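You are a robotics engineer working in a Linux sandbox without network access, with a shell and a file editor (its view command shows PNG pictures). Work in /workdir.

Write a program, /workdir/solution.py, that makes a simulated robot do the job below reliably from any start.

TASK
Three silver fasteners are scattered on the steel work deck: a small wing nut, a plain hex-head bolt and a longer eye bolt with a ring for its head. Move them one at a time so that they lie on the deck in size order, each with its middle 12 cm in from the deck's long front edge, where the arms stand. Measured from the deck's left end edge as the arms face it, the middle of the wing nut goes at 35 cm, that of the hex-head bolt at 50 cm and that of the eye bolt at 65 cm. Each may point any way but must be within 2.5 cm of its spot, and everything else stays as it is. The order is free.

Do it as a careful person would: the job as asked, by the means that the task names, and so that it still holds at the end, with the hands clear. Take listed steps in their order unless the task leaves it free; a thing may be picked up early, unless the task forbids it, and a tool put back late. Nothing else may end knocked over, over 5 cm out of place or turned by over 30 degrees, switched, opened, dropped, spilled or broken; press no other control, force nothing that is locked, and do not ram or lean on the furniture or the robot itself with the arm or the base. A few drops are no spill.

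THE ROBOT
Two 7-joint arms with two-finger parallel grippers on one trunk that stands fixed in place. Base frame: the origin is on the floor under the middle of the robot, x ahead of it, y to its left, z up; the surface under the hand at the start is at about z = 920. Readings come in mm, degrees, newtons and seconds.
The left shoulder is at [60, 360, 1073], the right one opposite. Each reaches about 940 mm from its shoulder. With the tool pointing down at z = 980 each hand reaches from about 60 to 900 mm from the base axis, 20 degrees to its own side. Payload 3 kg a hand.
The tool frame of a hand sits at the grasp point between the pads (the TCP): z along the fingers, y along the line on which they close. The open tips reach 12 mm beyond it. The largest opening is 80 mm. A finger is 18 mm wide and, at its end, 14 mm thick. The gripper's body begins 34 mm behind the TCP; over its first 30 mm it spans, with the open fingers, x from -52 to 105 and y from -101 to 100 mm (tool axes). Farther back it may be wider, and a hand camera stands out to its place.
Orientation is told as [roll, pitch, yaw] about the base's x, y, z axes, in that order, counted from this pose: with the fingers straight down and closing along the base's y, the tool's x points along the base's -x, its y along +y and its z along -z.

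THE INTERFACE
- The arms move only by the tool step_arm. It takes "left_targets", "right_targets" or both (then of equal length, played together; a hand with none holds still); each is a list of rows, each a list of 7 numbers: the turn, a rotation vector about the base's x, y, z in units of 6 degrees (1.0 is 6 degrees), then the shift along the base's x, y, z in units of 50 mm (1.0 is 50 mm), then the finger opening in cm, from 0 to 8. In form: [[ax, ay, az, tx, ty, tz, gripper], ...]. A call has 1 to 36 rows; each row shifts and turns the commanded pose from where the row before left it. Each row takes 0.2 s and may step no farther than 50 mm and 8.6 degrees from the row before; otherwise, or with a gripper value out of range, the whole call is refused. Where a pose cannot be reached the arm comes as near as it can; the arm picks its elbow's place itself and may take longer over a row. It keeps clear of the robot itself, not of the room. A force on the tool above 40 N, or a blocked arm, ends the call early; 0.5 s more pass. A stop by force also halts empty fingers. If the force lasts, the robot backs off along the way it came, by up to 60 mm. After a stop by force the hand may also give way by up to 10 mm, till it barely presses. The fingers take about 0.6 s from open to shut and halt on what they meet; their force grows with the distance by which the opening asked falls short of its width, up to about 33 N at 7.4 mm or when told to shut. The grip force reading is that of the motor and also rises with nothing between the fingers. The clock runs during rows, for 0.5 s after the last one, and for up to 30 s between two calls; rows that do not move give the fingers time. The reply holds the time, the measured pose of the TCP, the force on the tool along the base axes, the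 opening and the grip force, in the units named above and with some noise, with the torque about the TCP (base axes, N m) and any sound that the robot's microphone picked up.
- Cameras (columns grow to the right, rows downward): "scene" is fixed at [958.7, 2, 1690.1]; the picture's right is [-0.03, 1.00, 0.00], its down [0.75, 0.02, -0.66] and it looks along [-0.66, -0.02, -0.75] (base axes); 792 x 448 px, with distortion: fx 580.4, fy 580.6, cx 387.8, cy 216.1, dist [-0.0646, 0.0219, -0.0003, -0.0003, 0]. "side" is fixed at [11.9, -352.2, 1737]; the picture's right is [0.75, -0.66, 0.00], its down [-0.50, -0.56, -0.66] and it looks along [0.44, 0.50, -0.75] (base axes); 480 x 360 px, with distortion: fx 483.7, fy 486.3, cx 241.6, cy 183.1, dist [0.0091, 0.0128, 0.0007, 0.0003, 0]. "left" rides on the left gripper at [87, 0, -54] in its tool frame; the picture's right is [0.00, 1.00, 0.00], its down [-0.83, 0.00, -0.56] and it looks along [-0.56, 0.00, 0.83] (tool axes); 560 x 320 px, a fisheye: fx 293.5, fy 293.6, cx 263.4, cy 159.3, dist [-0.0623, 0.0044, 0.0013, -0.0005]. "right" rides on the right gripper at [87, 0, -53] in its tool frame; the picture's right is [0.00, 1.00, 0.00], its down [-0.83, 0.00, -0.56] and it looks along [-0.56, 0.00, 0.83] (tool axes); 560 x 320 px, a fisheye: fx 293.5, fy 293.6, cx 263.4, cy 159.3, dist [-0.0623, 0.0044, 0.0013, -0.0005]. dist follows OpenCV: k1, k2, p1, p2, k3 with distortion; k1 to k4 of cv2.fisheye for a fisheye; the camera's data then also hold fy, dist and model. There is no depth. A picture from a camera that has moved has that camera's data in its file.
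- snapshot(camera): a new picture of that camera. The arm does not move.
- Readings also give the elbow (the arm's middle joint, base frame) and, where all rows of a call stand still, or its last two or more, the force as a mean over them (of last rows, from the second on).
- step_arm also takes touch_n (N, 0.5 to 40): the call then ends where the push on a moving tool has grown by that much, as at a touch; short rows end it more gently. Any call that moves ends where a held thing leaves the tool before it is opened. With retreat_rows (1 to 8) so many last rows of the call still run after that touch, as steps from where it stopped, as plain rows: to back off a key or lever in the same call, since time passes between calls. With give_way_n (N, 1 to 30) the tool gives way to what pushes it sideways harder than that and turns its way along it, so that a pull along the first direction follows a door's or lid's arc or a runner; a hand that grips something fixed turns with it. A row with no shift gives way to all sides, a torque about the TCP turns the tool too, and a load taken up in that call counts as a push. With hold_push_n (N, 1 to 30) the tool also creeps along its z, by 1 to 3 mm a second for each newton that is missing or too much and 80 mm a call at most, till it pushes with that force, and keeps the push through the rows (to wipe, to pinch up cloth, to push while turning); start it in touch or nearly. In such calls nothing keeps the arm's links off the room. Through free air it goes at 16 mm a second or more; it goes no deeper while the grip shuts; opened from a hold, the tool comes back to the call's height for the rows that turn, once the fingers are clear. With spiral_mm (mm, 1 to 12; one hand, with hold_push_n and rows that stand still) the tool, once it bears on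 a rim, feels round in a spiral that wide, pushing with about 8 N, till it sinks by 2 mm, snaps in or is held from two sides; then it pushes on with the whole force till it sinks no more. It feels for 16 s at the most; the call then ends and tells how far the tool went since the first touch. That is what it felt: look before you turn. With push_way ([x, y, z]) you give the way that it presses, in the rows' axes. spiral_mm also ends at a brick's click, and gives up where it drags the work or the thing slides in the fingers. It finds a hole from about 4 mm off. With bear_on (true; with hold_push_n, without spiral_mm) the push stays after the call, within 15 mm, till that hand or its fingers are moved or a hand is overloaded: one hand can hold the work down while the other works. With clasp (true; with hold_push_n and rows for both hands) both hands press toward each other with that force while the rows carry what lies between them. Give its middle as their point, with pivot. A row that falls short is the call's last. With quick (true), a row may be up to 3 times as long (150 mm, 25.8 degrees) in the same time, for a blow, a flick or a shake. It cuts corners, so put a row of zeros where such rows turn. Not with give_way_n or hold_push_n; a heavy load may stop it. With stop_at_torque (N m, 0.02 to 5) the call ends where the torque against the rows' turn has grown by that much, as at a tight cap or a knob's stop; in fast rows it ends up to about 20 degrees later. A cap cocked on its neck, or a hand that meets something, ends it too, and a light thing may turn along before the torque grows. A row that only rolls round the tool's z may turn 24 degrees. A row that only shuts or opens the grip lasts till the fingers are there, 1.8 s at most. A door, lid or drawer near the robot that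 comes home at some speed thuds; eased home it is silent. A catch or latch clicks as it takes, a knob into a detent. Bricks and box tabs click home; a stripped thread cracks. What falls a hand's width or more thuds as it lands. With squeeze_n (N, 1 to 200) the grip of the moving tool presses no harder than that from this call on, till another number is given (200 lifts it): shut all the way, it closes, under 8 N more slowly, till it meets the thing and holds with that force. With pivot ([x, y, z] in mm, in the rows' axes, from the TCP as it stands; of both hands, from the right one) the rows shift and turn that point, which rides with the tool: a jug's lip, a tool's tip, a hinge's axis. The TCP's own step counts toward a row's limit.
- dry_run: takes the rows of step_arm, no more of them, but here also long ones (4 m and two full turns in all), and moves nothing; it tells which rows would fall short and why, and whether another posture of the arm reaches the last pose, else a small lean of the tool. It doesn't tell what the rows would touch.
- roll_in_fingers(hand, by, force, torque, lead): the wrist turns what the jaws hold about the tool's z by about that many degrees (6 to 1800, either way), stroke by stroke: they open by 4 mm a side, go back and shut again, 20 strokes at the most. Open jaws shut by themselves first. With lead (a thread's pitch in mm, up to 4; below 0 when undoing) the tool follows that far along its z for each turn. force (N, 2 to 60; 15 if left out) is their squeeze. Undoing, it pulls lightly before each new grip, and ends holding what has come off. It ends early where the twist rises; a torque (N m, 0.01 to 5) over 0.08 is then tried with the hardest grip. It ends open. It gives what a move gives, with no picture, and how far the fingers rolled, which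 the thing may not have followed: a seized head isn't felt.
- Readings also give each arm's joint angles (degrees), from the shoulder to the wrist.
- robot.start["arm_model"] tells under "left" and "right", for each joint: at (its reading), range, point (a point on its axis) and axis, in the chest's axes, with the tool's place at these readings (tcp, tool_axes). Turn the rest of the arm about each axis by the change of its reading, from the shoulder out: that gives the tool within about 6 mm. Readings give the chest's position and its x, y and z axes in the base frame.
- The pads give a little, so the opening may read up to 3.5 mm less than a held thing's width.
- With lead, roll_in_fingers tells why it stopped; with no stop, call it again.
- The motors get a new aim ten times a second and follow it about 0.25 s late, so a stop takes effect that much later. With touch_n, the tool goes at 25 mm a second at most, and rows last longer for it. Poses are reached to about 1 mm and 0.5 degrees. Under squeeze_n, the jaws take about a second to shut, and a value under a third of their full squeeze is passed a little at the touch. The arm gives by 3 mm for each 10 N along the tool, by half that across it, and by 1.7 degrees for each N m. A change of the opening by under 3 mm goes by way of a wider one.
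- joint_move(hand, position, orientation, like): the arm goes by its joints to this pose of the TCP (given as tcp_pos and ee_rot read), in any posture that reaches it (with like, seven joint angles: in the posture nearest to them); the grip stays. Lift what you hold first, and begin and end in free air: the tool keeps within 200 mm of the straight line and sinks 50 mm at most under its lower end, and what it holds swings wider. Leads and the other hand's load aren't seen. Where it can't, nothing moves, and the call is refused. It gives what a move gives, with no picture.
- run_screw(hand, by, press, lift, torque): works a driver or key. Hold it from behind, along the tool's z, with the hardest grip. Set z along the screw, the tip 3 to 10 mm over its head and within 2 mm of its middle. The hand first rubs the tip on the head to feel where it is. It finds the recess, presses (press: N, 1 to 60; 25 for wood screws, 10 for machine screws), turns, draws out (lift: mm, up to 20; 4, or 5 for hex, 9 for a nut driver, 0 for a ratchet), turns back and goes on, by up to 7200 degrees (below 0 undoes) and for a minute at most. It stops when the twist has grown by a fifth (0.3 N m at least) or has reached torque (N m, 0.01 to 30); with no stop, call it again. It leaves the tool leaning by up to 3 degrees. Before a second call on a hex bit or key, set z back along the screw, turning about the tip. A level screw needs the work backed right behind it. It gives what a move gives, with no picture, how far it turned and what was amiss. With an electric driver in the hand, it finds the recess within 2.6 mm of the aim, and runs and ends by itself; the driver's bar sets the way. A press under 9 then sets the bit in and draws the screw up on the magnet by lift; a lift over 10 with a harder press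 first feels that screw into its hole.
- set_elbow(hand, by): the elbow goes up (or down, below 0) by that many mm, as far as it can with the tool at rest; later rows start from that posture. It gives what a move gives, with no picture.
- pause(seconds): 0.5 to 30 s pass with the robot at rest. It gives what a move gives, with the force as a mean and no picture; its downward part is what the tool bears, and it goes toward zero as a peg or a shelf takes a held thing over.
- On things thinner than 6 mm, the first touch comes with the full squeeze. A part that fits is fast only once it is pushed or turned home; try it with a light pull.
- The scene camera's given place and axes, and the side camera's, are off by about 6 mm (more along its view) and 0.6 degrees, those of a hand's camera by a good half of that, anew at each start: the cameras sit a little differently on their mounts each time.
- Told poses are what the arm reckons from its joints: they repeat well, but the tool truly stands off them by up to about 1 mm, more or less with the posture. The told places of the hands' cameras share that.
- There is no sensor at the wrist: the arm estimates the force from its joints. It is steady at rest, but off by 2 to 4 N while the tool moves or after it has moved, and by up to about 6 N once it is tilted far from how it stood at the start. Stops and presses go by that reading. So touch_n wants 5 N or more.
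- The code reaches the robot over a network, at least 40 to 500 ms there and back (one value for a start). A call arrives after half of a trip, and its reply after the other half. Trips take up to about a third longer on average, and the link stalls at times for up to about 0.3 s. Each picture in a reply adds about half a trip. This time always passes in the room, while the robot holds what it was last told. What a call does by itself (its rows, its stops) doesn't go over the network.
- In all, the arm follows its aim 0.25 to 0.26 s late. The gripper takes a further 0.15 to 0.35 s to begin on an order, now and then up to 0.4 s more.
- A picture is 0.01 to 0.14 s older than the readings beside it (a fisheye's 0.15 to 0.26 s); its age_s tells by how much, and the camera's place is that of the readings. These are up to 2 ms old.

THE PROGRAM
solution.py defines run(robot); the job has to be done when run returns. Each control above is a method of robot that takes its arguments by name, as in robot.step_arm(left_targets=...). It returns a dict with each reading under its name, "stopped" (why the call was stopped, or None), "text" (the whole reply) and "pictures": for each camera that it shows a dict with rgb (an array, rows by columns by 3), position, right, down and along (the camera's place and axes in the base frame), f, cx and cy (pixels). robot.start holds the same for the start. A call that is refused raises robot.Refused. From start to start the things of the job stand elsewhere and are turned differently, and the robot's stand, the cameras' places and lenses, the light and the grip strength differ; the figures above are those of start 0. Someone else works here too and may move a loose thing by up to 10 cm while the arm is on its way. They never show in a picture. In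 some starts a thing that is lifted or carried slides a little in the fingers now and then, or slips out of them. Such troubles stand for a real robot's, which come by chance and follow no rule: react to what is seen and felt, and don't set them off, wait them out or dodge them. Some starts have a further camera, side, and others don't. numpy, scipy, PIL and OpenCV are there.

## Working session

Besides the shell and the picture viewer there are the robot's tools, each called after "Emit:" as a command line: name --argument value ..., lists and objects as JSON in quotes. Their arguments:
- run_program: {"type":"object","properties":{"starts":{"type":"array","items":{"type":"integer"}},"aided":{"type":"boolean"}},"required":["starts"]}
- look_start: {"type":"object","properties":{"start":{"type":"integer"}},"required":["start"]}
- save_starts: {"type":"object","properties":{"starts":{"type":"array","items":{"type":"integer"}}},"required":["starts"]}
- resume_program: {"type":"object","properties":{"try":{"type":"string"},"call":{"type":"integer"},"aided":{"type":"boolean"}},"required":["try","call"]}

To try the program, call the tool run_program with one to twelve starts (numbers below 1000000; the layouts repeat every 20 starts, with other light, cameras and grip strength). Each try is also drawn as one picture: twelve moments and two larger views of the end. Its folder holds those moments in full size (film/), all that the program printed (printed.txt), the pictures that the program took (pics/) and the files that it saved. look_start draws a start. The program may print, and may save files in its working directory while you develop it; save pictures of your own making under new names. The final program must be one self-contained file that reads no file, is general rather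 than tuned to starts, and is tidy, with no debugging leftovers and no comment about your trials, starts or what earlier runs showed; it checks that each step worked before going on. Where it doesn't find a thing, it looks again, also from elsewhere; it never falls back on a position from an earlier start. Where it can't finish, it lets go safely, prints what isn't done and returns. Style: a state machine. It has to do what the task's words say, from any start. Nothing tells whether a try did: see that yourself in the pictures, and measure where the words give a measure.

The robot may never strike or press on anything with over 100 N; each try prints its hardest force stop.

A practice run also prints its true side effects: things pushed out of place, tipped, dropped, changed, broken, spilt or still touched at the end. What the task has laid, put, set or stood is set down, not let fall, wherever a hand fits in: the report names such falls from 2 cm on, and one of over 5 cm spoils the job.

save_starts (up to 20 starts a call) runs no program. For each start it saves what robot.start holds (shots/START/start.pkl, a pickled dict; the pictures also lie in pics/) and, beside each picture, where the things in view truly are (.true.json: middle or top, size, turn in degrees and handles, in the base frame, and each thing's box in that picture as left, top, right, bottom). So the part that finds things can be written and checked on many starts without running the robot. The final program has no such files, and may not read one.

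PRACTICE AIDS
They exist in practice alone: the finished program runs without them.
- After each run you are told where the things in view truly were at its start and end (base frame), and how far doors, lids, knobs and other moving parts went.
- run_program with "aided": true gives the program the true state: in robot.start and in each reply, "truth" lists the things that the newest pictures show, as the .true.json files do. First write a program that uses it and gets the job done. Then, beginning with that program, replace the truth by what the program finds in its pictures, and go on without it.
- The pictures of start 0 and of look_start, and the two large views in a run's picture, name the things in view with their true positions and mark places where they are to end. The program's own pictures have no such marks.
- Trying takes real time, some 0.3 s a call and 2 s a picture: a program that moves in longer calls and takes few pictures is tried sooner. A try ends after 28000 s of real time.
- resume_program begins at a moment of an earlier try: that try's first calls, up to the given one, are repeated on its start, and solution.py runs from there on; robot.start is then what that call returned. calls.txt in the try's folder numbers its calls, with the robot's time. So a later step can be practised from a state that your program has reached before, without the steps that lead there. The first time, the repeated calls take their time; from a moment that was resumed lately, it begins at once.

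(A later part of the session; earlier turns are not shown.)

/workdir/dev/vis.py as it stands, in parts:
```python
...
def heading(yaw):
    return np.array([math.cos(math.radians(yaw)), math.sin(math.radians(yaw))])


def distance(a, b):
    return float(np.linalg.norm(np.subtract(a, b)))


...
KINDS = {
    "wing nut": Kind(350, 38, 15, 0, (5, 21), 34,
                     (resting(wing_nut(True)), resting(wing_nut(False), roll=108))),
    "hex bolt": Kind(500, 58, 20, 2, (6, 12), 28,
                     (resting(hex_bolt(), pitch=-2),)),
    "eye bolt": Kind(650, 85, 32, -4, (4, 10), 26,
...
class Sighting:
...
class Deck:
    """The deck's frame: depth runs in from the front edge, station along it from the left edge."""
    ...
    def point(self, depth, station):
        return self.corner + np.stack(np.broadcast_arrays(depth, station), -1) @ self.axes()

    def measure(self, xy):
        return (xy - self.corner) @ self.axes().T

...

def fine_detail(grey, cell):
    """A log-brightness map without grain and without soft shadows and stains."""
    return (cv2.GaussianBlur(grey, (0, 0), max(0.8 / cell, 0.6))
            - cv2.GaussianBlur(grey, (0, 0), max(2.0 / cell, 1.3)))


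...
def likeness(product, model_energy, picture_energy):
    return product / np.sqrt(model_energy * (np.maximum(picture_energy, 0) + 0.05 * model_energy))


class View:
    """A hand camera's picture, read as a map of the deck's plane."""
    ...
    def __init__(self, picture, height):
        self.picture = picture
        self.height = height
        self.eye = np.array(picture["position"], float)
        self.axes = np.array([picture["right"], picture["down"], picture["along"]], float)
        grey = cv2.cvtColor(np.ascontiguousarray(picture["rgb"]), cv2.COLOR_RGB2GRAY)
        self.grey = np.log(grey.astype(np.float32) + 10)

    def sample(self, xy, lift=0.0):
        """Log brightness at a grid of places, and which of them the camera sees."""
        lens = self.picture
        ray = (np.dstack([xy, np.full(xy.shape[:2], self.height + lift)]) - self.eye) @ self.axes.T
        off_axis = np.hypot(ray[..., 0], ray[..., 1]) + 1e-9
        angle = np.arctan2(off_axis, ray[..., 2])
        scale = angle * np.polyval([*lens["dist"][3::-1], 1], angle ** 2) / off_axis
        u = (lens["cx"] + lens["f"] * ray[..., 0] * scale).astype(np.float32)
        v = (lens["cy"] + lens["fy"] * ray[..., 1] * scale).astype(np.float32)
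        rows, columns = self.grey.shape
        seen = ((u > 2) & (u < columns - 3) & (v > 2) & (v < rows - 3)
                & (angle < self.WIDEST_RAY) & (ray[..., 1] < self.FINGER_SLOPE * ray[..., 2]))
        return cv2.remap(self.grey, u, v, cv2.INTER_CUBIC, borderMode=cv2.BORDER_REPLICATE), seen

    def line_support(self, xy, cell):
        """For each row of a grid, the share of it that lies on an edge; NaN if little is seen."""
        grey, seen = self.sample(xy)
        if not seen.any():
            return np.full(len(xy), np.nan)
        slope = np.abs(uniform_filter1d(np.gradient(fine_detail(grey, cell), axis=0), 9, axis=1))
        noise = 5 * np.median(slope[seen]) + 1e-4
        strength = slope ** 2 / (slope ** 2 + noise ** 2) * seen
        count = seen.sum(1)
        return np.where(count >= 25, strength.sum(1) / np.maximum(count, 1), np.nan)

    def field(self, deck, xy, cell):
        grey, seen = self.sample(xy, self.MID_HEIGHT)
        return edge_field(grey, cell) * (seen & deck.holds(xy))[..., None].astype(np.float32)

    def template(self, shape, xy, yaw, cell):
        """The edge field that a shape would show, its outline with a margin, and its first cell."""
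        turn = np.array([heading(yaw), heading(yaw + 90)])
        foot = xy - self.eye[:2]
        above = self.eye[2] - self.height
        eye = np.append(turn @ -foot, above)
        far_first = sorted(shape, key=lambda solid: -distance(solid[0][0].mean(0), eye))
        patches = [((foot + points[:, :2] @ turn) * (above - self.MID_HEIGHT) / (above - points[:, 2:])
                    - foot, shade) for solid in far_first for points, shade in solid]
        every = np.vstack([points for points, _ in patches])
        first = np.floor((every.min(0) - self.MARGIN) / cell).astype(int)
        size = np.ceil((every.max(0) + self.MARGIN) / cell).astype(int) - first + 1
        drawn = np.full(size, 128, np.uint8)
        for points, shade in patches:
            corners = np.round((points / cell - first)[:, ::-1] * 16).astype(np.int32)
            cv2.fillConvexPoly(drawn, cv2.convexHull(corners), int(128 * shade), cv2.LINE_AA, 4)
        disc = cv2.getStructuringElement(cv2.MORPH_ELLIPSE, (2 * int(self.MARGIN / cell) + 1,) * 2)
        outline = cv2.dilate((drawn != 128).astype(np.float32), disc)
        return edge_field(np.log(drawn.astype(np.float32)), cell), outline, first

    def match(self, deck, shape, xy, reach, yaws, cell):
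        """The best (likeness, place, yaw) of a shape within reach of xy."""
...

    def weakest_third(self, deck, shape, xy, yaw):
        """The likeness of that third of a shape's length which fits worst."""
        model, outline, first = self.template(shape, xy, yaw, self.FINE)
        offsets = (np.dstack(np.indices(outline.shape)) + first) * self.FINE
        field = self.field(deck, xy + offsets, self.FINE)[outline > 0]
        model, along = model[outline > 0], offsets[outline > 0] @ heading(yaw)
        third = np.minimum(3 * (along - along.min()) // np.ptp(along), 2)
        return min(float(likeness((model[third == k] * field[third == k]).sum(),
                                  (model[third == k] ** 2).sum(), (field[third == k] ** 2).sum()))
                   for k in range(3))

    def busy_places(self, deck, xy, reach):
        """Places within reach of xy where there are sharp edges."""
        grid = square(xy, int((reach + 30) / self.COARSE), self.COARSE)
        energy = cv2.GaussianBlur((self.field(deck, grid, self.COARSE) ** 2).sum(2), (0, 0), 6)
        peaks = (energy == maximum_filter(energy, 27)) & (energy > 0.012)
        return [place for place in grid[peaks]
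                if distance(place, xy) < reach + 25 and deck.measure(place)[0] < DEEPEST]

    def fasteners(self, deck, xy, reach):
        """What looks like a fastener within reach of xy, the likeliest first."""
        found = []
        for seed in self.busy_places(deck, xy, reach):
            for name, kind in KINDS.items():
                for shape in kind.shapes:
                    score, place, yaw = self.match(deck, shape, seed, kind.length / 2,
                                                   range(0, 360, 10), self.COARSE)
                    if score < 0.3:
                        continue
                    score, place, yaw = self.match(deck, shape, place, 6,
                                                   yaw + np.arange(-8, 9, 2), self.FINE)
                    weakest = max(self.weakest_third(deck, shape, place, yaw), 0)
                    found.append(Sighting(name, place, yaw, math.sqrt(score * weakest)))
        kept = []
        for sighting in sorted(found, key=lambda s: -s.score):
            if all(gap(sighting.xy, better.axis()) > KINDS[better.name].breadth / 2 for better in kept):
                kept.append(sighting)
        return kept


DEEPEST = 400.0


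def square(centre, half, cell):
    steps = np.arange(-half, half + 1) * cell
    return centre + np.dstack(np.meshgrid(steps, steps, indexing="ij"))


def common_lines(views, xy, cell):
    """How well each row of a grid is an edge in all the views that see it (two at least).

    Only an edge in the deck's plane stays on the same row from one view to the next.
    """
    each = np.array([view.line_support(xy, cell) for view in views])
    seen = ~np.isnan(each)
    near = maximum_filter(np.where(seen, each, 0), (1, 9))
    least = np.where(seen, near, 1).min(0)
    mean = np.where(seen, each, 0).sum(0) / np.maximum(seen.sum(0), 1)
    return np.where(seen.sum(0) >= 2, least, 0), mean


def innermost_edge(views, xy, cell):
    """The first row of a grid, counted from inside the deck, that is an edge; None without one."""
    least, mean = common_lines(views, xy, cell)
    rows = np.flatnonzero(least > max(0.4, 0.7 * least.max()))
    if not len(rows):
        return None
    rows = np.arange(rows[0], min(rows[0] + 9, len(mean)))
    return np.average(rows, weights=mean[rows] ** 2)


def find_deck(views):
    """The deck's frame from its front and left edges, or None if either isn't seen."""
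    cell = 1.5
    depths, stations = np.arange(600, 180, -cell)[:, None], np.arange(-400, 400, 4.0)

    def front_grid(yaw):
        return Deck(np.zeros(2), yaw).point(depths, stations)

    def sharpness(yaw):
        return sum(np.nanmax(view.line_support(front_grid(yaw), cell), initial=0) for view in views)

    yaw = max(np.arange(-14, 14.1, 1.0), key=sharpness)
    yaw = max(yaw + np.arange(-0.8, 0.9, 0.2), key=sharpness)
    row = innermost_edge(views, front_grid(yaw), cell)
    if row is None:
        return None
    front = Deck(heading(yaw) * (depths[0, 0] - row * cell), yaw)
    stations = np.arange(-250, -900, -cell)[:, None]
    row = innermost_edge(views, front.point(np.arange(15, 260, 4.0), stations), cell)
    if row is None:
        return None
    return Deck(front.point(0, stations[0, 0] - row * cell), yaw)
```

```bash
cd /workdir
python3 - <<'E'
s=open('dev/vis.py').read()
a=s.index('    def line_support'); b=s.index('    def field(')
s=s[:a]+'''    def lines(self, xy, cell):
        """For each row of a grid: the share of it that lies on an edge, and the mean step across it.

        Both are NaN for rows of which little is seen.
        """
        grey, seen = self.sample(xy)
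        count = np.where(seen.sum(1) >= 25, seen.sum(1), np.nan)
        slope = np.abs(uniform_filter1d(np.gradient(fine_detail(grey, cell), axis=0), 9, axis=1))
        noise = 4 * np.median(slope[seen]) + 1e-4 if seen.any() else 1.0
        return (slope ** 2 / (slope ** 2 + noise ** 2) * seen).sum(1) / count, (slope * seen).sum(1) / count

'''+s[b:]
a=s.index('def common_lines')
s=s[:a]+'''def innermost_edge(views, xy, cell):
    """The first row of a grid, counted from inside the deck, that is an edge in every view of it.

    Only an edge in the deck's plane stays on its row from one view to the next.
    """
    share, step = np.moveaxis([view.lines(xy, cell) for view in views], 1, 0)
    seen = ~np.isnan(share)
    least = np.where(seen, maximum_filter(np.nan_to_num(share), (1, 9)), 1).min(0) * (seen.sum(0) >= 2)
    rows = np.flatnonzero(least > max(0.35, 0.65 * least.max()))
    if not len(rows):
        return None
    near = slice(rows[0], rows[0] + 14)
    covering = seen[:, near].all(1)
    return rows[0] + np.median(step[covering, near].argmax(1)) if covering.any() else None


def find_deck(views):
    """The deck's frame from its front and left edges, or None if either isn't seen."""
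    cell = 1.5
    depths, stations = np.arange(600, 180, -cell)[:, None], np.arange(-400, 400, 4.0)

    def front_grid(yaw):
        return Deck(np.zeros(2), yaw).point(depths, stations)

    def sharpness(yaw):
        return sum(np.nan_to_num(view.lines(front_grid(yaw), cell)[0]).max() for view in views)

    yaw = max(np.arange(-14, 14.1, 1.0), key=sharpness)
    yaw = max(yaw + np.arange(-0.8, 0.9, 0.2), key=sharpness)
    row = innermost_edge(views, front_grid(yaw), cell)
    if row is None:
        return None
    front = Deck(heading(yaw) * (depths[0, 0] - row * cell), yaw)
    stations = np.arange(-250, -900, -cell)[:, None]
    row = innermost_edge(views, front.point(np.arange(15, 260, 4.0), stations), cell)
    if row is None:
        return None
    return Deck(front.point(0, stations[0, 0] - row * cell), yaw)
'''
# colour + isolation
s=s.replace('''        grey = cv2.cvtColor(np.ascontiguousarray(picture["rgb"]), cv2.COLOR_RGB2GRAY)
        self.grey = np.log(grey.astype(np.float32) + 10)
''','''        rgb = np.ascontiguousarray(picture["rgb"]).astype(np.float32) + 10
        self.grey = np.log(cv2.cvtColor(rgb, cv2.COLOR_RGB2GRAY))
        cast = np.log(cv2.GaussianBlur(rgb, (0, 0), 1))
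        cast -= cast.mean(2, keepdims=True)
        self.colourful = np.linalg.norm(cast - np.median(cast, (0, 1)), axis=2)
''')
s=s.replace('''    def sample(self, xy, lift=0.0):
        """Log brightness at a grid of places, and which of them the camera sees."""''','''    def sample(self, image, xy, lift=0.0):
        """An image's values at a grid of places, and which of these the camera sees."""''')
s=s.replace("rows, columns = self.grey.shape","rows, columns = image.shape").replace("cv2.remap(self.grey,","cv2.remap(image,").replace("self.sample(xy","self.sample(self.grey, xy")
a=s.index('    def weakest_third'); b=s.index('    def busy_places')
s=s[:a]+'''    def judge(self, deck, shape, xy, yaw):
        """How surely a shape lies there: it fits along all its length, lies free and has no colour."""
        model, outline, first = self.template(shape, xy, yaw, self.FINE)
        rim = 16
        model, outline = np.pad(model, ((rim, rim), (rim, rim), (0, 0))), np.pad(outline, rim)
        offsets = (np.dstack(np.indices(outline.shape)) + first - rim) * self.FINE
        field = self.field(deck, xy + offsets, self.FINE)
        terms = np.array([model * field, model ** 2, field ** 2]).sum(3)
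        inside = outline > 0
        along = offsets @ heading(yaw)
        third = np.digitize(along, np.linspace(along[inside].min(), along[inside].max(), 4)[1:3])
        whole = likeness(*terms[:, inside].sum(1))
        weakest = min(likeness(*terms[:, inside & (third == k)].sum(1)) for k in range(3))
        around = cv2.dilate(outline, disc(rim)) > 0
        free = max((terms[2][inside].sum() / (terms[2][around].sum() + 1e-9)) ** 2, 0.7)
        colour = np.average(self.sample(self.colourful, xy + offsets, self.MID_HEIGHT)[0], weights=terms[1])
        return float(math.sqrt(max(whole, 0) * max(weakest, 0)) * free * np.interp(colour, (0.15, 0.3), (1, 0)))

'''+s[b:]
s=s.replace('''        disc = cv2.getStructuringElement(cv2.MORPH_ELLIPSE, (2 * int(self.MARGIN / cell) + 1,) * 2)
        outline = cv2.dilate((drawn != 128).astype(np.float32), disc)''','''        outline = cv2.dilate((drawn != 128).astype(np.float32), disc(int(self.MARGIN / cell)))''')
s=s.replace('''                    score, place, yaw = self.match(deck, shape, place, 6,
                                                   yaw + np.arange(-8, 9, 2), self.FINE)
                    weakest = max(self.weakest_third(deck, shape, place, yaw), 0)
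                    found.append(Sighting(name, place, yaw, math.sqrt(score * weakest)))
''','''                    _, place, yaw = self.match(deck, shape, place, 6, yaw + np.arange(-8, 9, 2), self.FINE)
                    found.append(Sighting(name, place, yaw, self.judge(deck, shape, place, yaw)))
''')
s=s.replace('''DEEPEST = 400.0


def square(centre, half, cell):
    steps = np.arange(-half, half + 1) * cell
    return centre + np.dstack(np.meshgrid(steps, steps, indexing="ij"))


''','')
s=s.replace('''def fine_detail''','''def square(centre, half, cell):
    steps = np.arange(-half, half + 1) * cell
    return centre + np.dstack(np.meshgrid(steps, steps, indexing="ij"))


def disc(radius):
    return cv2.getStructuringElement(cv2.MORPH_ELLIPSE, (2 * radius + 1, 2 * radius + 1))


def fine_detail''')
s=s.replace(" and deck.measure(place)[0] < DEEPEST]","]").replace('''[place for place in grid[peaks]
                if distance''','''[place for place in grid[peaks] if distance''')
s=s.replace("roll=108","roll=105")
open('dev/vis.py','w').write(s)
E
cat > dev/evdeck.py <<'E'
import sys,pickle,glob,time; sys.path.insert(0,'dev')
from vis import *
for f in sorted(glob.glob('runs/00[34]_start*/log.pkl')):
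    L=pickle.load(open(f,'rb'))
    d=L[5]['truth']['steel deck']['top']; fx,ly=d[0]-350,d[1]+750
    t=time.time(); out=[]
    for sel in (L[:4],L[:6],L[4:6]+L[:2]):
        D=find_deck([View(e['pic'],920.) for e in sel])
        out.append('None' if D is None else '%5.1f %5.1f %4.1f'%(*(D.point(120,500)-[fx+120,ly-500]),D.yaw))
    print(f[7:16],fx,ly,' | '.join(out))
E
cat > dev/evfp.py <<'E'
import sys,pickle,glob,time; sys.path.insert(0,'dev')
import vis
from vis import *
from multiprocessing import Pool
cv2.setNumThreads(1)
N={'hex bolt':'bolt'}
def one(f):
    L=pickle.load(open(f,'rb')); T=[];F=[]
    d=L[5]['truth']['steel deck']['top']; D=Deck(np.array([d[0]-350,d[1]+750]),0.)
    for i,e in enumerate(L):
        tag=e['tag'].split(' ')[0]
        if tag in('edge','edge2','held') or ('003_' in f and (tag=='survey' or tag=='near')): continue
        V=View(e['pic'],920.)
        if tag=='survey': c,r=np.array([D.corner[0]+150,V.eye[1]]),200
        else: c,r=np.array(e['st'][e['cam']+'_tcp_pos'][:2]),70
        S=V.fasteners(D,c,r)
        for name in KINDS:
            t=e['truth'][N.get(name,name)]; p=np.array(t['centre'][:2])
            if distance(p,c)<(r-20 if tag=='survey' else 25) and (tag!='survey' or abs(p[1]-c[1])<135):
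                m=[s for s in S if s.name==name and distance(s.xy,p)<20]
                nm=name+(' side' if name=='wing nut' and t['tilt']>20 else '')
                T.append((nm,'survey' if tag=='survey' else 'close',m[0].score if m else 0,distance(m[0].xy,p) if m else -1,abs((m[0].yaw-t['yaw']+90)%180-90) if m else -1,f[5:16],i))
        for s in S:
            if distance(s.xy,e['truth'][N.get(s.name,s.name)]['centre'][:2])>20: F.append((s.name,'survey' if tag=='survey' else 'close',round(s.score,2),tuple(np.round(D.measure(s.xy)).astype(int).tolist()),f[5:16],i))
    return T,F
R=Pool(2).map(one,sorted(glob.glob('runs/00[34]_start*/log.pkl')),1)
T=sum((r[0] for r in R),[]);F=sum((r[1] for r in R),[])
for k in sorted({t[:2] for t in T}):
    v=sorted([t for t in T if t[:2]==k],key=lambda t:t[2])
    print(k,len(v),'med %.2f'%v[len(v)//2][2],'maxerr %.0f yaw %.0f'%(max(t[3] for t in v),max(t[4] for t in v)),[('%.2f'%t[2],t[5],t[6]) for t in v[:3]])
for k in sorted({t[:2] for t in F}):
    v=sorted([t for t in F if t[:2]==k],key=lambda t:-t[2]); print('FALSE',k,[t[2:] for t in v[:3]])
E
python3 dev/evdeck.py; time python3 dev/evfp.py
```

```text
3_start0/ 370.0 550.0  -0.8  -3.2 -0.2 |  -0.1  -4.7 -0.2 |   2.2  -3.2 -0.2
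3_start1/ 320.0 550.0  -1.8  -0.8 -0.2 |  -1.8  -1.5 -0.2 |  -2.3  -2.9  0.4
3_start2/ 370.0 600.0  -3.3  -8.4 -0.4 |  -1.1  -9.9 -0.4 |   0.4 -10.7 -0.4
3_start3/ 370.0 600.0  -0.2  -8.0 -0.0 |   3.1  -9.7 -0.2 |   3.8  -9.7 -0.2
3_start4/ 420.0 500.0 None |   1.5  -1.4 -0.2 |   2.2  -1.4 -0.2
3_start5/ 320.0 550.0   1.2  -3.8 -0.2 | None | None
3_start6/ 370.0 500.0  -1.8  -5.7 -0.2 |  -0.3  -7.2 -0.2 |   2.0  -6.5 -0.2
3_start7/ 370.0 600.0   0.9  -1.0  0.2 |   0.9  -0.3  0.2 |   1.7  -0.3  0.2
3_start8/ 420.0 550.0 None |   2.4  -0.4 -0.2 | None
3_start9/ 420.0 500.0  -0.7  -2.1  0.2 |  -0.7  -3.6  0.2 |   0.8  -4.0 -0.0
4_start10 370.0 600.0   2.8   3.2 -0.0 |   3.5   2.5 -0.0 |   3.5   1.8 -0.0
4_start11 420.0 550.0 None |   0.0  -5.2 -0.0 | None
4_start13 370.0 600.0  -1.0  -7.2 -0.0 |   0.5  -6.5 -0.0 |   1.2  -5.8 -0.0
4_start14 370.0 550.0  -1.8   0.0 -0.0 |  -1.8   0.0 -0.0 |  -1.0   0.0 -0.0
4_start15 320.0 550.0   1.6  -4.5  0.2 |   2.7  -4.5 -0.2 |   1.9  -3.8 -0.2
4_start17 370.0 600.0  -2.9  -5.2 -0.2 |  -1.4  -5.2 -0.2 |  -1.4  -3.7 -0.2
4_start19 370.0 500.0   1.2   2.4  0.4 |   2.7   2.4  0.4 |   3.5   2.4  0.4
('eye bolt', 'close') 40 med 0.80 maxerr 5 yaw 2 [('0.66', '003_start1/', 12), ('0.69', '003_start1/', 16), ('0.69', '003_start4/', 13)]
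('eye bolt', 'survey') 11 med 0.79 maxerr 7 yaw 2 [('0.71', '004_start13', 15), ('0.75', '004_start15', 7), ('0.77', '004_start10', 8)]
('hex bolt', 'close') 70 med 0.72 maxerr 10 yaw 5 [('0.41', '004_start11', 16), ('0.48', '004_start13', 18), ('0.49', '004_start13', 16)]
('hex bolt', 'survey') 15 med 0.66 maxerr 6 yaw 5 [('0.50', '004_start13', 15), ('0.51', '004_start11', 15), ('0.56', '004_start11', 8)]
('wing nut', 'close') 55 med 0.61 maxerr 6 yaw 4 [('0.40', '003_start9/', 15), ('0.42', '003_start9/', 16), ('0.51', '003_start6/', 10)]
('wing nut', 'survey') 8 med 0.65 maxerr 5 yaw 2 [('0.52', '004_start15', 7), ('0.54', '004_start14', 7), ('0.62', '004_start11', 7)]
('wing nut side', 'close') 18 med 0.55 maxerr 6 yaw 5 [('0.45', '004_start15', 24), ('0.47', '004_start11', 24), ('0.47', '004_start13', 24)]
('wing nut side', 'survey') 6 med 0.56 maxerr 6 yaw 3 [('0.45', '004_start14', 21), ('0.51', '004_start10', 21), ('0.51', '004_start17', 21)]
FALSE ('eye bolt', 'close') [(0.36, (46, 517), '004_start13', 18), (0.35, (47, 516), '004_start13', 17), (0.32, (351, 674), '003_start1/', 34)]
FALSE ('eye bolt', 'survey') [(0.19, (152, 5), '004_start13', 6), (0.19, (248, 4), '004_start15', 6), (0.18, (157, 3), '004_start15', 6)]
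FALSE ('hex bolt', 'close') [(0.47, (293, 562), '003_start7/', 18), (0.47, (293, 478), '003_start9/', 21), (0.45, (278, 755), '003_start1/', 34)]
FALSE ('hex bolt', 'survey') [(0.48, (268, 752), '004_start14', 7), (0.46, (270, 753), '004_start17', 7), (0.45, (270, 750), '004_start11', 7)]
FALSE ('wing nut', 'close') [(0.33, (103, 662), '003_start2/', 24), (0.32, (136, 296), '003_start6/', 10), (0.31, (104, 664), '003_start2/', 27)]
FALSE ('wing nut', 'survey') [(0.29, (278, 816), '004_start14', 7), (0.29, (280, 816), '004_start14', 21), (0.17, (280, 814), '004_start11', 21)]
real	2m7.637s
user	3m22.011s
sys	0m0.899s
```

```bash
cd /workdir && ls -la . dev runs | head -100 && cat dev/vis.py
```

```text
.:
total 36
drwxr-xr-x  7 agent agent 4096 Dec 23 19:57 .
drwxr-xr-x 22 root  root  4096 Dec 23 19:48 ..
drwxr-xr-x  2 agent agent 4096 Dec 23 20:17 dev
drwxr-xr-x  2 agent agent 4096 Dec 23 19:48 pics
drwxr-xr-x 20 agent agent 4096 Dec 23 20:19 runs
drwxr-xr-x 22 agent agent 4096 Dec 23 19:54 shots
-rw-r--r--  1 agent agent 4525 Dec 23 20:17 solution.py
drwxr-xr-x  3 agent agent 4096 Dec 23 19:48 start0

dev:
total 11472
drwxr-xr-x 2 agent agent    4096 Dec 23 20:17 .
drwxr-xr-x 7 agent agent    4096 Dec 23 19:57 ..
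-rw-r--r-- 1 agent agent  234610 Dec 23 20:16 a.png
-rw-r--r-- 1 agent agent 1529717 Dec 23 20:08 b.png
-rw-r--r-- 1 agent agent    4673 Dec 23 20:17 collect1.py
-rw-r--r-- 1 agent agent    1977 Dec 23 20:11 ev.py
-rw-r--r-- 1 agent agent     503 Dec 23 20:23 evdeck.py
-rw-r--r-- 1 agent agent    1966 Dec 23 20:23 evfp.py
-rw-r--r-- 1 agent agent     700 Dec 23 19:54 m.py
-rw-r--r-- 1 agent agent     615 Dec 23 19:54 m2.py
-rw-r--r-- 1 agent agent     348 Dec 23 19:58 mont.py
-rw-r--r-- 1 agent agent     995 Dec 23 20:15 o1
-rw-r--r-- 1 agent agent    3041 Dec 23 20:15 o2
-rw-r--r-- 1 agent agent    1287 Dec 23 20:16 prof.py
-rw-r--r-- 1 agent agent 2034333 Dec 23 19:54 sc0.png
-rw-r--r-- 1 agent agent 2045790 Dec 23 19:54 sc12.png
-rw-r--r-- 1 agent agent 1821628 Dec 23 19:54 sc16.png
-rw-r--r-- 1 agent agent 2064236 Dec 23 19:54 sc4.png
-rw-r--r-- 1 agent agent 1920999 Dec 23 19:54 sc8.png
-rw-r--r-- 1 agent agent     987 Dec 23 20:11 show.py
-rw-r--r-- 1 agent agent    1427 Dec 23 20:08 v0.py
-rw-r--r-- 1 agent agent   15364 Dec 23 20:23 vis.py
-rw-r--r-- 1 agent agent     893 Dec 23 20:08 z.py

runs:
total 80
drwxr-xr-x 20 agent agent 4096 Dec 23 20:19 .
drwxr-xr-x  7 agent agent 4096 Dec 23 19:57 ..
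drwxr-xr-x  4 agent agent 4096 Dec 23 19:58 002_start0
drwxr-xr-x  4 agent agent 4096 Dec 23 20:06 003_start0
drwxr-xr-x  4 agent agent 4096 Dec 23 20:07 003_start1
drwxr-xr-x  4 agent agent 4096 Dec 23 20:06 003_start2
drwxr-xr-x  4 agent agent 4096 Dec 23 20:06 003_start3
drwxr-xr-x  4 agent agent 4096 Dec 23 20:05 003_start4
drwxr-xr-x  4 agent agent 4096 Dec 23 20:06 003_start5
drwxr-xr-x  4 agent agent 4096 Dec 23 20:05 003_start6
drwxr-xr-x  4 agent agent 4096 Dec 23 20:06 003_start7
drwxr-xr-x  4 agent agent 4096 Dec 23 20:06 003_start8
drwxr-xr-x  4 agent agent 4096 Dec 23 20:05 003_start9
drwxr-xr-x  4 agent agent 4096 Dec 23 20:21 004_start10
drwxr-xr-x  4 agent agent 4096 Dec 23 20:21 004_start11
drwxr-xr-x  4 agent agent 4096 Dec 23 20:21 004_start13
drwxr-xr-x  4 agent agent 4096 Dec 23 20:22 004_start14
drwxr-xr-x  4 agent agent 4096 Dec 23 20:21 004_start15
drwxr-xr-x  4 agent agent 4096 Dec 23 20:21 004_start17
drwxr-xr-x  4 agent agent 4096 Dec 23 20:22 004_start19
"""Lay a wing nut, a hex-head bolt and an eye bolt on their spots along the deck's front edge.

The hand cameras find the deck's edges and the fasteners; a state machine moves the
fasteners one at a time and checks each step by sight or by touch.
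Lengths are in mm and angles in degrees, in the robot's base frame unless said otherwise.
"""
import math
from dataclasses import dataclass
from enum import Enum, auto

import cv2
import numpy as np
from scipy.ndimage import maximum_filter, uniform_filter1d
from scipy.spatial.transform import Rotation


def heading(yaw):
    return np.array([math.cos(math.radians(yaw)), math.sin(math.radians(yaw))])


def distance(a, b):
    return float(np.linalg.norm(np.subtract(a, b)))


# ---------------------------------------------------------------- the fasteners
# A shape is a list of solids, a solid a list of convex patches (points, shade) painted in
# that order. Its long axis is x.

def circle(centre, radius, axis, sides=16):
    """Points of a circle round the x, y or z axis (0, 1 or 2)."""
    turn = np.arange(sides) * 2 * np.pi / sides
    points = np.tile(np.array(centre, float), (sides, 1))
    points[:, (axis + 1) % 3] += radius * np.cos(turn)
    points[:, (axis + 2) % 3] += radius * np.sin(turn)
    return points


def rod(start, end, radius, height=0.0, sides=8):
    return np.vstack([circle((x, 0, height), radius, 0, sides) for x in (start, end)])


def wing_nut(upright):
    outline = [(5.5, 4), (12, 7.5), (17.5, 12), (19, 16), (17, 19), (13, 17.5), (5.5, 10)]
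    wings = [[(np.array([(side * x, y, z) for x, z in outline for y in (-1.5, 1.5)]), 0.6)]
             for side in (-1, 1)]
    top = circle((0, 0, 10), 6, 2)
    hub = [(np.vstack([circle((0, 0, 0), 7.5, 2), top]), 0.6 if upright else 1.4)]
    if upright:
        hub += [(top, 1.5), (circle((0, 0, 10), 3.5, 2), 0.4)]
    return [hub] + wings


def hex_bolt():
    head = rod(22, 28.5, 9.6, sides=6)
    return [[(rod(-29, 22, 5), 0.6), (rod(-29, 22, 2.2, 2.5), 1.5)],
            [(head, 0.8), (head[head[:, 2] > 8], 1.3)]]


def eye_bolt():
    patches = []
    for radius, height, shade in ((3.8, 0, 0.6), (1.7, 2, 1.5)):
        section = circle((11.5, 0, height), radius, 1, 8)
        ring = [Rotation.from_euler("z", turn, degrees=True).apply(section) + (27.2, 0, 0)
                for turn in range(0, 361, 20)]
        patches.append((rod(-42.5, 14, radius, height), shade))
        patches += [(np.vstack(pair), shade) for pair in zip(ring, ring[1:])]
    return [patches]


def resting(shape, roll=0.0, pitch=0.0):
    """The shape tipped by these angles and lying on z = 0 with its middle over the origin."""
    tip = Rotation.from_euler("xy", [roll, pitch], degrees=True)
    every = tip.apply(np.vstack([points for solid in shape for points, _ in solid]))
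    origin = np.append((every.min(0) + every.max(0))[:2] / 2, every[:, 2].min())
    return [[(tip.apply(points) - origin, shade) for points, shade in solid] for solid in shape]


@dataclass(frozen=True)
class Kind:
    station: float      # its spot's distance from the deck's left edge
    length: float
    breadth: float
    hold_at: float      # where it is gripped, from its middle toward its head
    held: tuple         # the finger openings that are read when it is held there
    opening: float      # the finger opening that clears it
    shapes: tuple       # the ways in which it can lie


KINDS = {
    "wing nut": Kind(350, 38, 15, 0, (5, 21), 34,
                     (resting(wing_nut(True)), resting(wing_nut(False), roll=105))),
    "hex bolt": Kind(500, 58, 20, 2, (6, 12), 28,
                     (resting(hex_bolt(), pitch=-2),)),
    "eye bolt": Kind(650, 85, 32, -4, (4, 10), 26,
                     (resting(eye_bolt()),)),
}
SPOT_DEPTH = 120.0


@dataclass
class Sighting:
    name: str
    xy: np.ndarray
    yaw: float
    score: float

    def axis(self):
        """Points along its length."""
        half = KINDS[self.name].length / 2
        return self.xy + np.linspace(-half, half, 15)[:, None] * heading(self.yaw)


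def gap(points, others):
    """The least distance between two sets of points."""
    return float(np.linalg.norm(np.atleast_2d(points)[:, None] - np.atleast_2d(others), axis=2).min())


# ---------------------------------------------------------------- seeing

@dataclass
class Deck:
    """The deck's frame: depth runs in from the front edge, station along it from the left edge."""
    corner: np.ndarray
    yaw: float

    def axes(self):
        return np.array([heading(self.yaw), heading(self.yaw - 90)])

    def point(self, depth, station):
        return self.corner + np.stack(np.broadcast_arrays(depth, station), -1) @ self.axes()

    def measure(self, xy):
        return (xy - self.corner) @ self.axes().T

    def holds(self, xy):
        return self.measure(xy).min(-1) > 5


def square(centre, half, cell):
    steps = np.arange(-half, half + 1) * cell
    return centre + np.dstack(np.meshgrid(steps, steps, indexing="ij"))


def disc(radius):
    return cv2.getStructuringElement(cv2.MORPH_ELLIPSE, (2 * radius + 1, 2 * radius + 1))


def fine_detail(grey, cell):
    """A log-brightness map without grain and without soft shadows and stains."""
    return (cv2.GaussianBlur(grey, (0, 0), max(0.8 / cell, 0.6))
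            - cv2.GaussianBlur(grey, (0, 0), max(2.0 / cell, 1.3)))


def edge_field(grey, cell):
    """Edge directions as doubled angles, so that light and dark edges count alike."""
    detail = fine_detail(grey, cell)
    gx = cv2.Sobel(detail, cv2.CV_32F, 0, 1, scale=1 / (8 * cell))
    gy = cv2.Sobel(detail, cv2.CV_32F, 1, 0, scale=1 / (8 * cell))
    norm = gx * gx + gy * gy + View.FAINT_EDGE ** 2
    field = np.dstack([(gx * gx - gy * gy) / norm, 2 * gx * gy / norm])
    return cv2.GaussianBlur(field, (0, 0), 0.8 / cell)


def likeness(product, model_energy, picture_energy):
    return product / np.sqrt(model_energy * (np.maximum(picture_energy, 0) + 0.05 * model_energy))


class View:
    """A hand camera's picture, read as a map of the deck's plane."""

    FAINT_EDGE = 0.016      # change of log brightness per mm
    MID_HEIGHT = 6.0        # fasteners are mapped at this height over the deck
    MARGIN = 6.0            # the bare deck round a shape that counts in a match
    COARSE, FINE = 1.5, 0.75
    WIDEST_RAY = 0.95       # radians from the camera's axis
    FINGER_SLOPE = 0.24     # rays that point farther down the picture may meet the fingers

    def __init__(self, picture, height):
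        self.picture = picture
        self.height = height
        self.eye = np.array(picture["position"], float)
        self.axes = np.array([picture["right"], picture["down"], picture["along"]], float)
        rgb = np.ascontiguousarray(picture["rgb"]).astype(np.float32) + 10
        self.grey = np.log(cv2.cvtColor(rgb, cv2.COLOR_RGB2GRAY))
        cast = np.log(cv2.GaussianBlur(rgb, (0, 0), 1))
        cast -= cast.mean(2, keepdims=True)
        self.colourful = np.linalg.norm(cast - np.median(cast, (0, 1)), axis=2)

    def sample(self, image, xy, lift=0.0):
        """An image's values at a grid of places, and which of these the camera sees."""
        lens = self.picture
        ray = (np.dstack([xy, np.full(xy.shape[:2], self.height + lift)]) - self.eye) @ self.axes.T
        off_axis = np.hypot(ray[..., 0], ray[..., 1]) + 1e-9
        angle = np.arctan2(off_axis, ray[..., 2])
        scale = angle * np.polyval([*lens["dist"][3::-1], 1], angle ** 2) / off_axis
        u = (lens["cx"] + lens["f"] * ray[..., 0] * scale).astype(np.float32)
        v = (lens["cy"] + lens["fy"] * ray[..., 1] * scale).astype(np.float32)
        rows, columns = image.shape
        seen = ((u > 2) & (u < columns - 3) & (v > 2) & (v < rows - 3)
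                & (angle < self.WIDEST_RAY) & (ray[..., 1] < self.FINGER_SLOPE * ray[..., 2]))
        return cv2.remap(image, u, v, cv2.INTER_CUBIC, borderMode=cv2.BORDER_REPLICATE), seen

    def lines(self, xy, cell):
        """For each row of a grid: the share of it that lies on an edge, and the mean step across it.

        Both are NaN for rows of which little is seen.
        """
        grey, seen = self.sample(self.grey, xy)
        count = np.where(seen.sum(1) >= 25, seen.sum(1), np.nan)
        slope = np.abs(uniform_filter1d(np.gradient(fine_detail(grey, cell), axis=0), 9, axis=1))
        noise = 4 * np.median(slope[seen]) + 1e-4 if seen.any() else 1.0
        return (slope ** 2 / (slope ** 2 + noise ** 2) * seen).sum(1) / count, (slope * seen).sum(1) / count

    def field(self, deck, xy, cell):
        grey, seen = self.sample(self.grey, xy, self.MID_HEIGHT)
        return edge_field(grey, cell) * (seen & deck.holds(xy))[..., None].astype(np.float32)

    def template(self, shape, xy, yaw, cell):
        """The edge field that a shape would show, its outline with a margin, and its first cell."""
        turn = np.array([heading(yaw), heading(yaw + 90)])
        foot = xy - self.eye[:2]
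        above = self.eye[2] - self.height
        eye = np.append(turn @ -foot, above)
        far_first = sorted(shape, key=lambda solid: -distance(solid[0][0].mean(0), eye))
        patches = [((foot + points[:, :2] @ turn) * (above - self.MID_HEIGHT) / (above - points[:, 2:])
                    - foot, shade) for solid in far_first for points, shade in solid]
        every = np.vstack([points for points, _ in patches])
        first = np.floor((every.min(0) - self.MARGIN) / cell).astype(int)
        size = np.ceil((every.max(0) + self.MARGIN) / cell).astype(int) - first + 1
        drawn = np.full(size, 128, np.uint8)
        for points, shade in patches:
            corners = np.round((points / cell - first)[:, ::-1] * 16).astype(np.int32)
            cv2.fillConvexPoly(drawn, cv2.convexHull(corners), int(128 * shade), cv2.LINE_AA, 4)
        outline = cv2.dilate((drawn != 128).astype(np.float32), disc(int(self.MARGIN / cell)))
        return edge_field(np.log(drawn.astype(np.float32)), cell), outline, first

    def match(self, deck, shape, xy, reach, yaws, cell):
        """The best (likeness, place, yaw) of a shape within reach of xy."""
        shifts, half = int(reach / cell), int((reach + 75) / cell)
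        field = self.field(deck, square(xy, half, cell), cell)
        energy = (field ** 2).sum(2)
        best = (0.0, xy, 0.0)
        for yaw in yaws:
            model, outline, first = self.template(shape, xy, yaw, cell)
            low, high = half - shifts + first, half + shifts + first + outline.shape
            if low.min() < 0 or high.max() > len(field):
                continue
            window = np.s_[low[0]:high[0], low[1]:high[1]]
            score = likeness(cv2.matchTemplate(field[window], model, cv2.TM_CCORR), (model ** 2).sum(),
                             cv2.matchTemplate(energy[window], outline, cv2.TM_CCORR))
            at = np.unravel_index(score.argmax(), score.shape)
            if score[at] > best[0]:
                best = (float(score[at]), xy + (np.array(at) - shifts) * cell, float(yaw))
        return best

    def judge(self, deck, shape, xy, yaw):
        """How surely a shape lies there: it fits along all its length, lies free and has no colour."""
        model, outline, first = self.template(shape, xy, yaw, self.FINE)
        rim = 16
        model, outline = np.pad(model, ((rim, rim), (rim, rim), (0, 0))), np.pad(outline, rim)
        offsets = (np.dstack(np.indices(outline.shape)) + first - rim) * self.FINE
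        field = self.field(deck, xy + offsets, self.FINE)
        terms = np.array([model * field, model ** 2, field ** 2]).sum(3)
        inside = outline > 0
        along = offsets @ heading(yaw)
        third = np.digitize(along, np.linspace(along[inside].min(), along[inside].max(), 4)[1:3])
        whole = likeness(*terms[:, inside].sum(1))
        weakest = min(likeness(*terms[:, inside & (third == k)].sum(1)) for k in range(3))
        around = cv2.dilate(outline, disc(rim)) > 0
        free = max((terms[2][inside].sum() / (terms[2][around].sum() + 1e-9)) ** 2, 0.7)
        colour = np.average(self.sample(self.colourful, xy + offsets, self.MID_HEIGHT)[0], weights=terms[1])
        return float(math.sqrt(max(whole, 0) * max(weakest, 0)) * free * np.interp(colour, (0.15, 0.3), (1, 0)))

    def busy_places(self, deck, xy, reach):
        """Places within reach of xy where there are sharp edges."""
        grid = square(xy, int((reach + 30) / self.COARSE), self.COARSE)
        energy = cv2.GaussianBlur((self.field(deck, grid, self.COARSE) ** 2).sum(2), (0, 0), 6)
        peaks = (energy == maximum_filter(energy, 27)) & (energy > 0.012)
        return [place for place in grid[peaks] if distance(place, xy) < reach + 25]

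    def fasteners(self, deck, xy, reach):
        """What looks like a fastener within reach of xy, the likeliest first."""
        found = []
        for seed in self.busy_places(deck, xy, reach):
            for name, kind in KINDS.items():
                for shape in kind.shapes:
                    score, place, yaw = self.match(deck, shape, seed, kind.length / 2,
                                                   range(0, 360, 10), self.COARSE)
                    if score < 0.3:
                        continue
                    _, place, yaw = self.match(deck, shape, place, 6, yaw + np.arange(-8, 9, 2), self.FINE)
                    found.append(Sighting(name, place, yaw, self.judge(deck, shape, place, yaw)))
        kept = []
        for sighting in sorted(found, key=lambda s: -s.score):
            if all(gap(sighting.xy, better.axis()) > KINDS[better.name].breadth / 2 for better in kept):
                kept.append(sighting)
        return kept


def innermost_edge(views, xy, cell):
    """The first row of a grid, counted from inside the deck, that is an edge in every view of it.

    Only an edge in the deck's plane stays on its row from one view to the next.
    """
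    share, step = np.moveaxis([view.lines(xy, cell) for view in views], 1, 0)
    seen = ~np.isnan(share)
    least = np.where(seen, maximum_filter(np.nan_to_num(share), (1, 9)), 1).min(0) * (seen.sum(0) >= 2)
    rows = np.flatnonzero(least > max(0.35, 0.65 * least.max()))
    if not len(rows):
        return None
    near = slice(rows[0], rows[0] + 14)
    covering = seen[:, near].all(1)
    return rows[0] + np.median(step[covering, near].argmax(1)) if covering.any() else None


def find_deck(views):
    """The deck's frame from its front and left edges, or None if either isn't seen."""
    cell = 1.5
    depths, stations = np.arange(600, 180, -cell)[:, None], np.arange(-400, 400, 4.0)

    def front_grid(yaw):
        return Deck(np.zeros(2), yaw).point(depths, stations)

    def sharpness(yaw):
        return sum(np.nan_to_num(view.lines(front_grid(yaw), cell)[0]).max() for view in views)

    yaw = max(np.arange(-14, 14.1, 1.0), key=sharpness)
    yaw = max(yaw + np.arange(-0.8, 0.9, 0.2), key=sharpness)
    row = innermost_edge(views, front_grid(yaw), cell)
    if row is None:
        return None
    front = Deck(heading(yaw) * (depths[0, 0] - row * cell), yaw)
    stations = np.arange(-250, -900, -cell)[:, None]
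    row = innermost_edge(views, front.point(np.arange(15, 260, 4.0), stations), cell)
    if row is None:
        return None
    return Deck(front.point(0, stations[0, 0] - row * cell), yaw)
```

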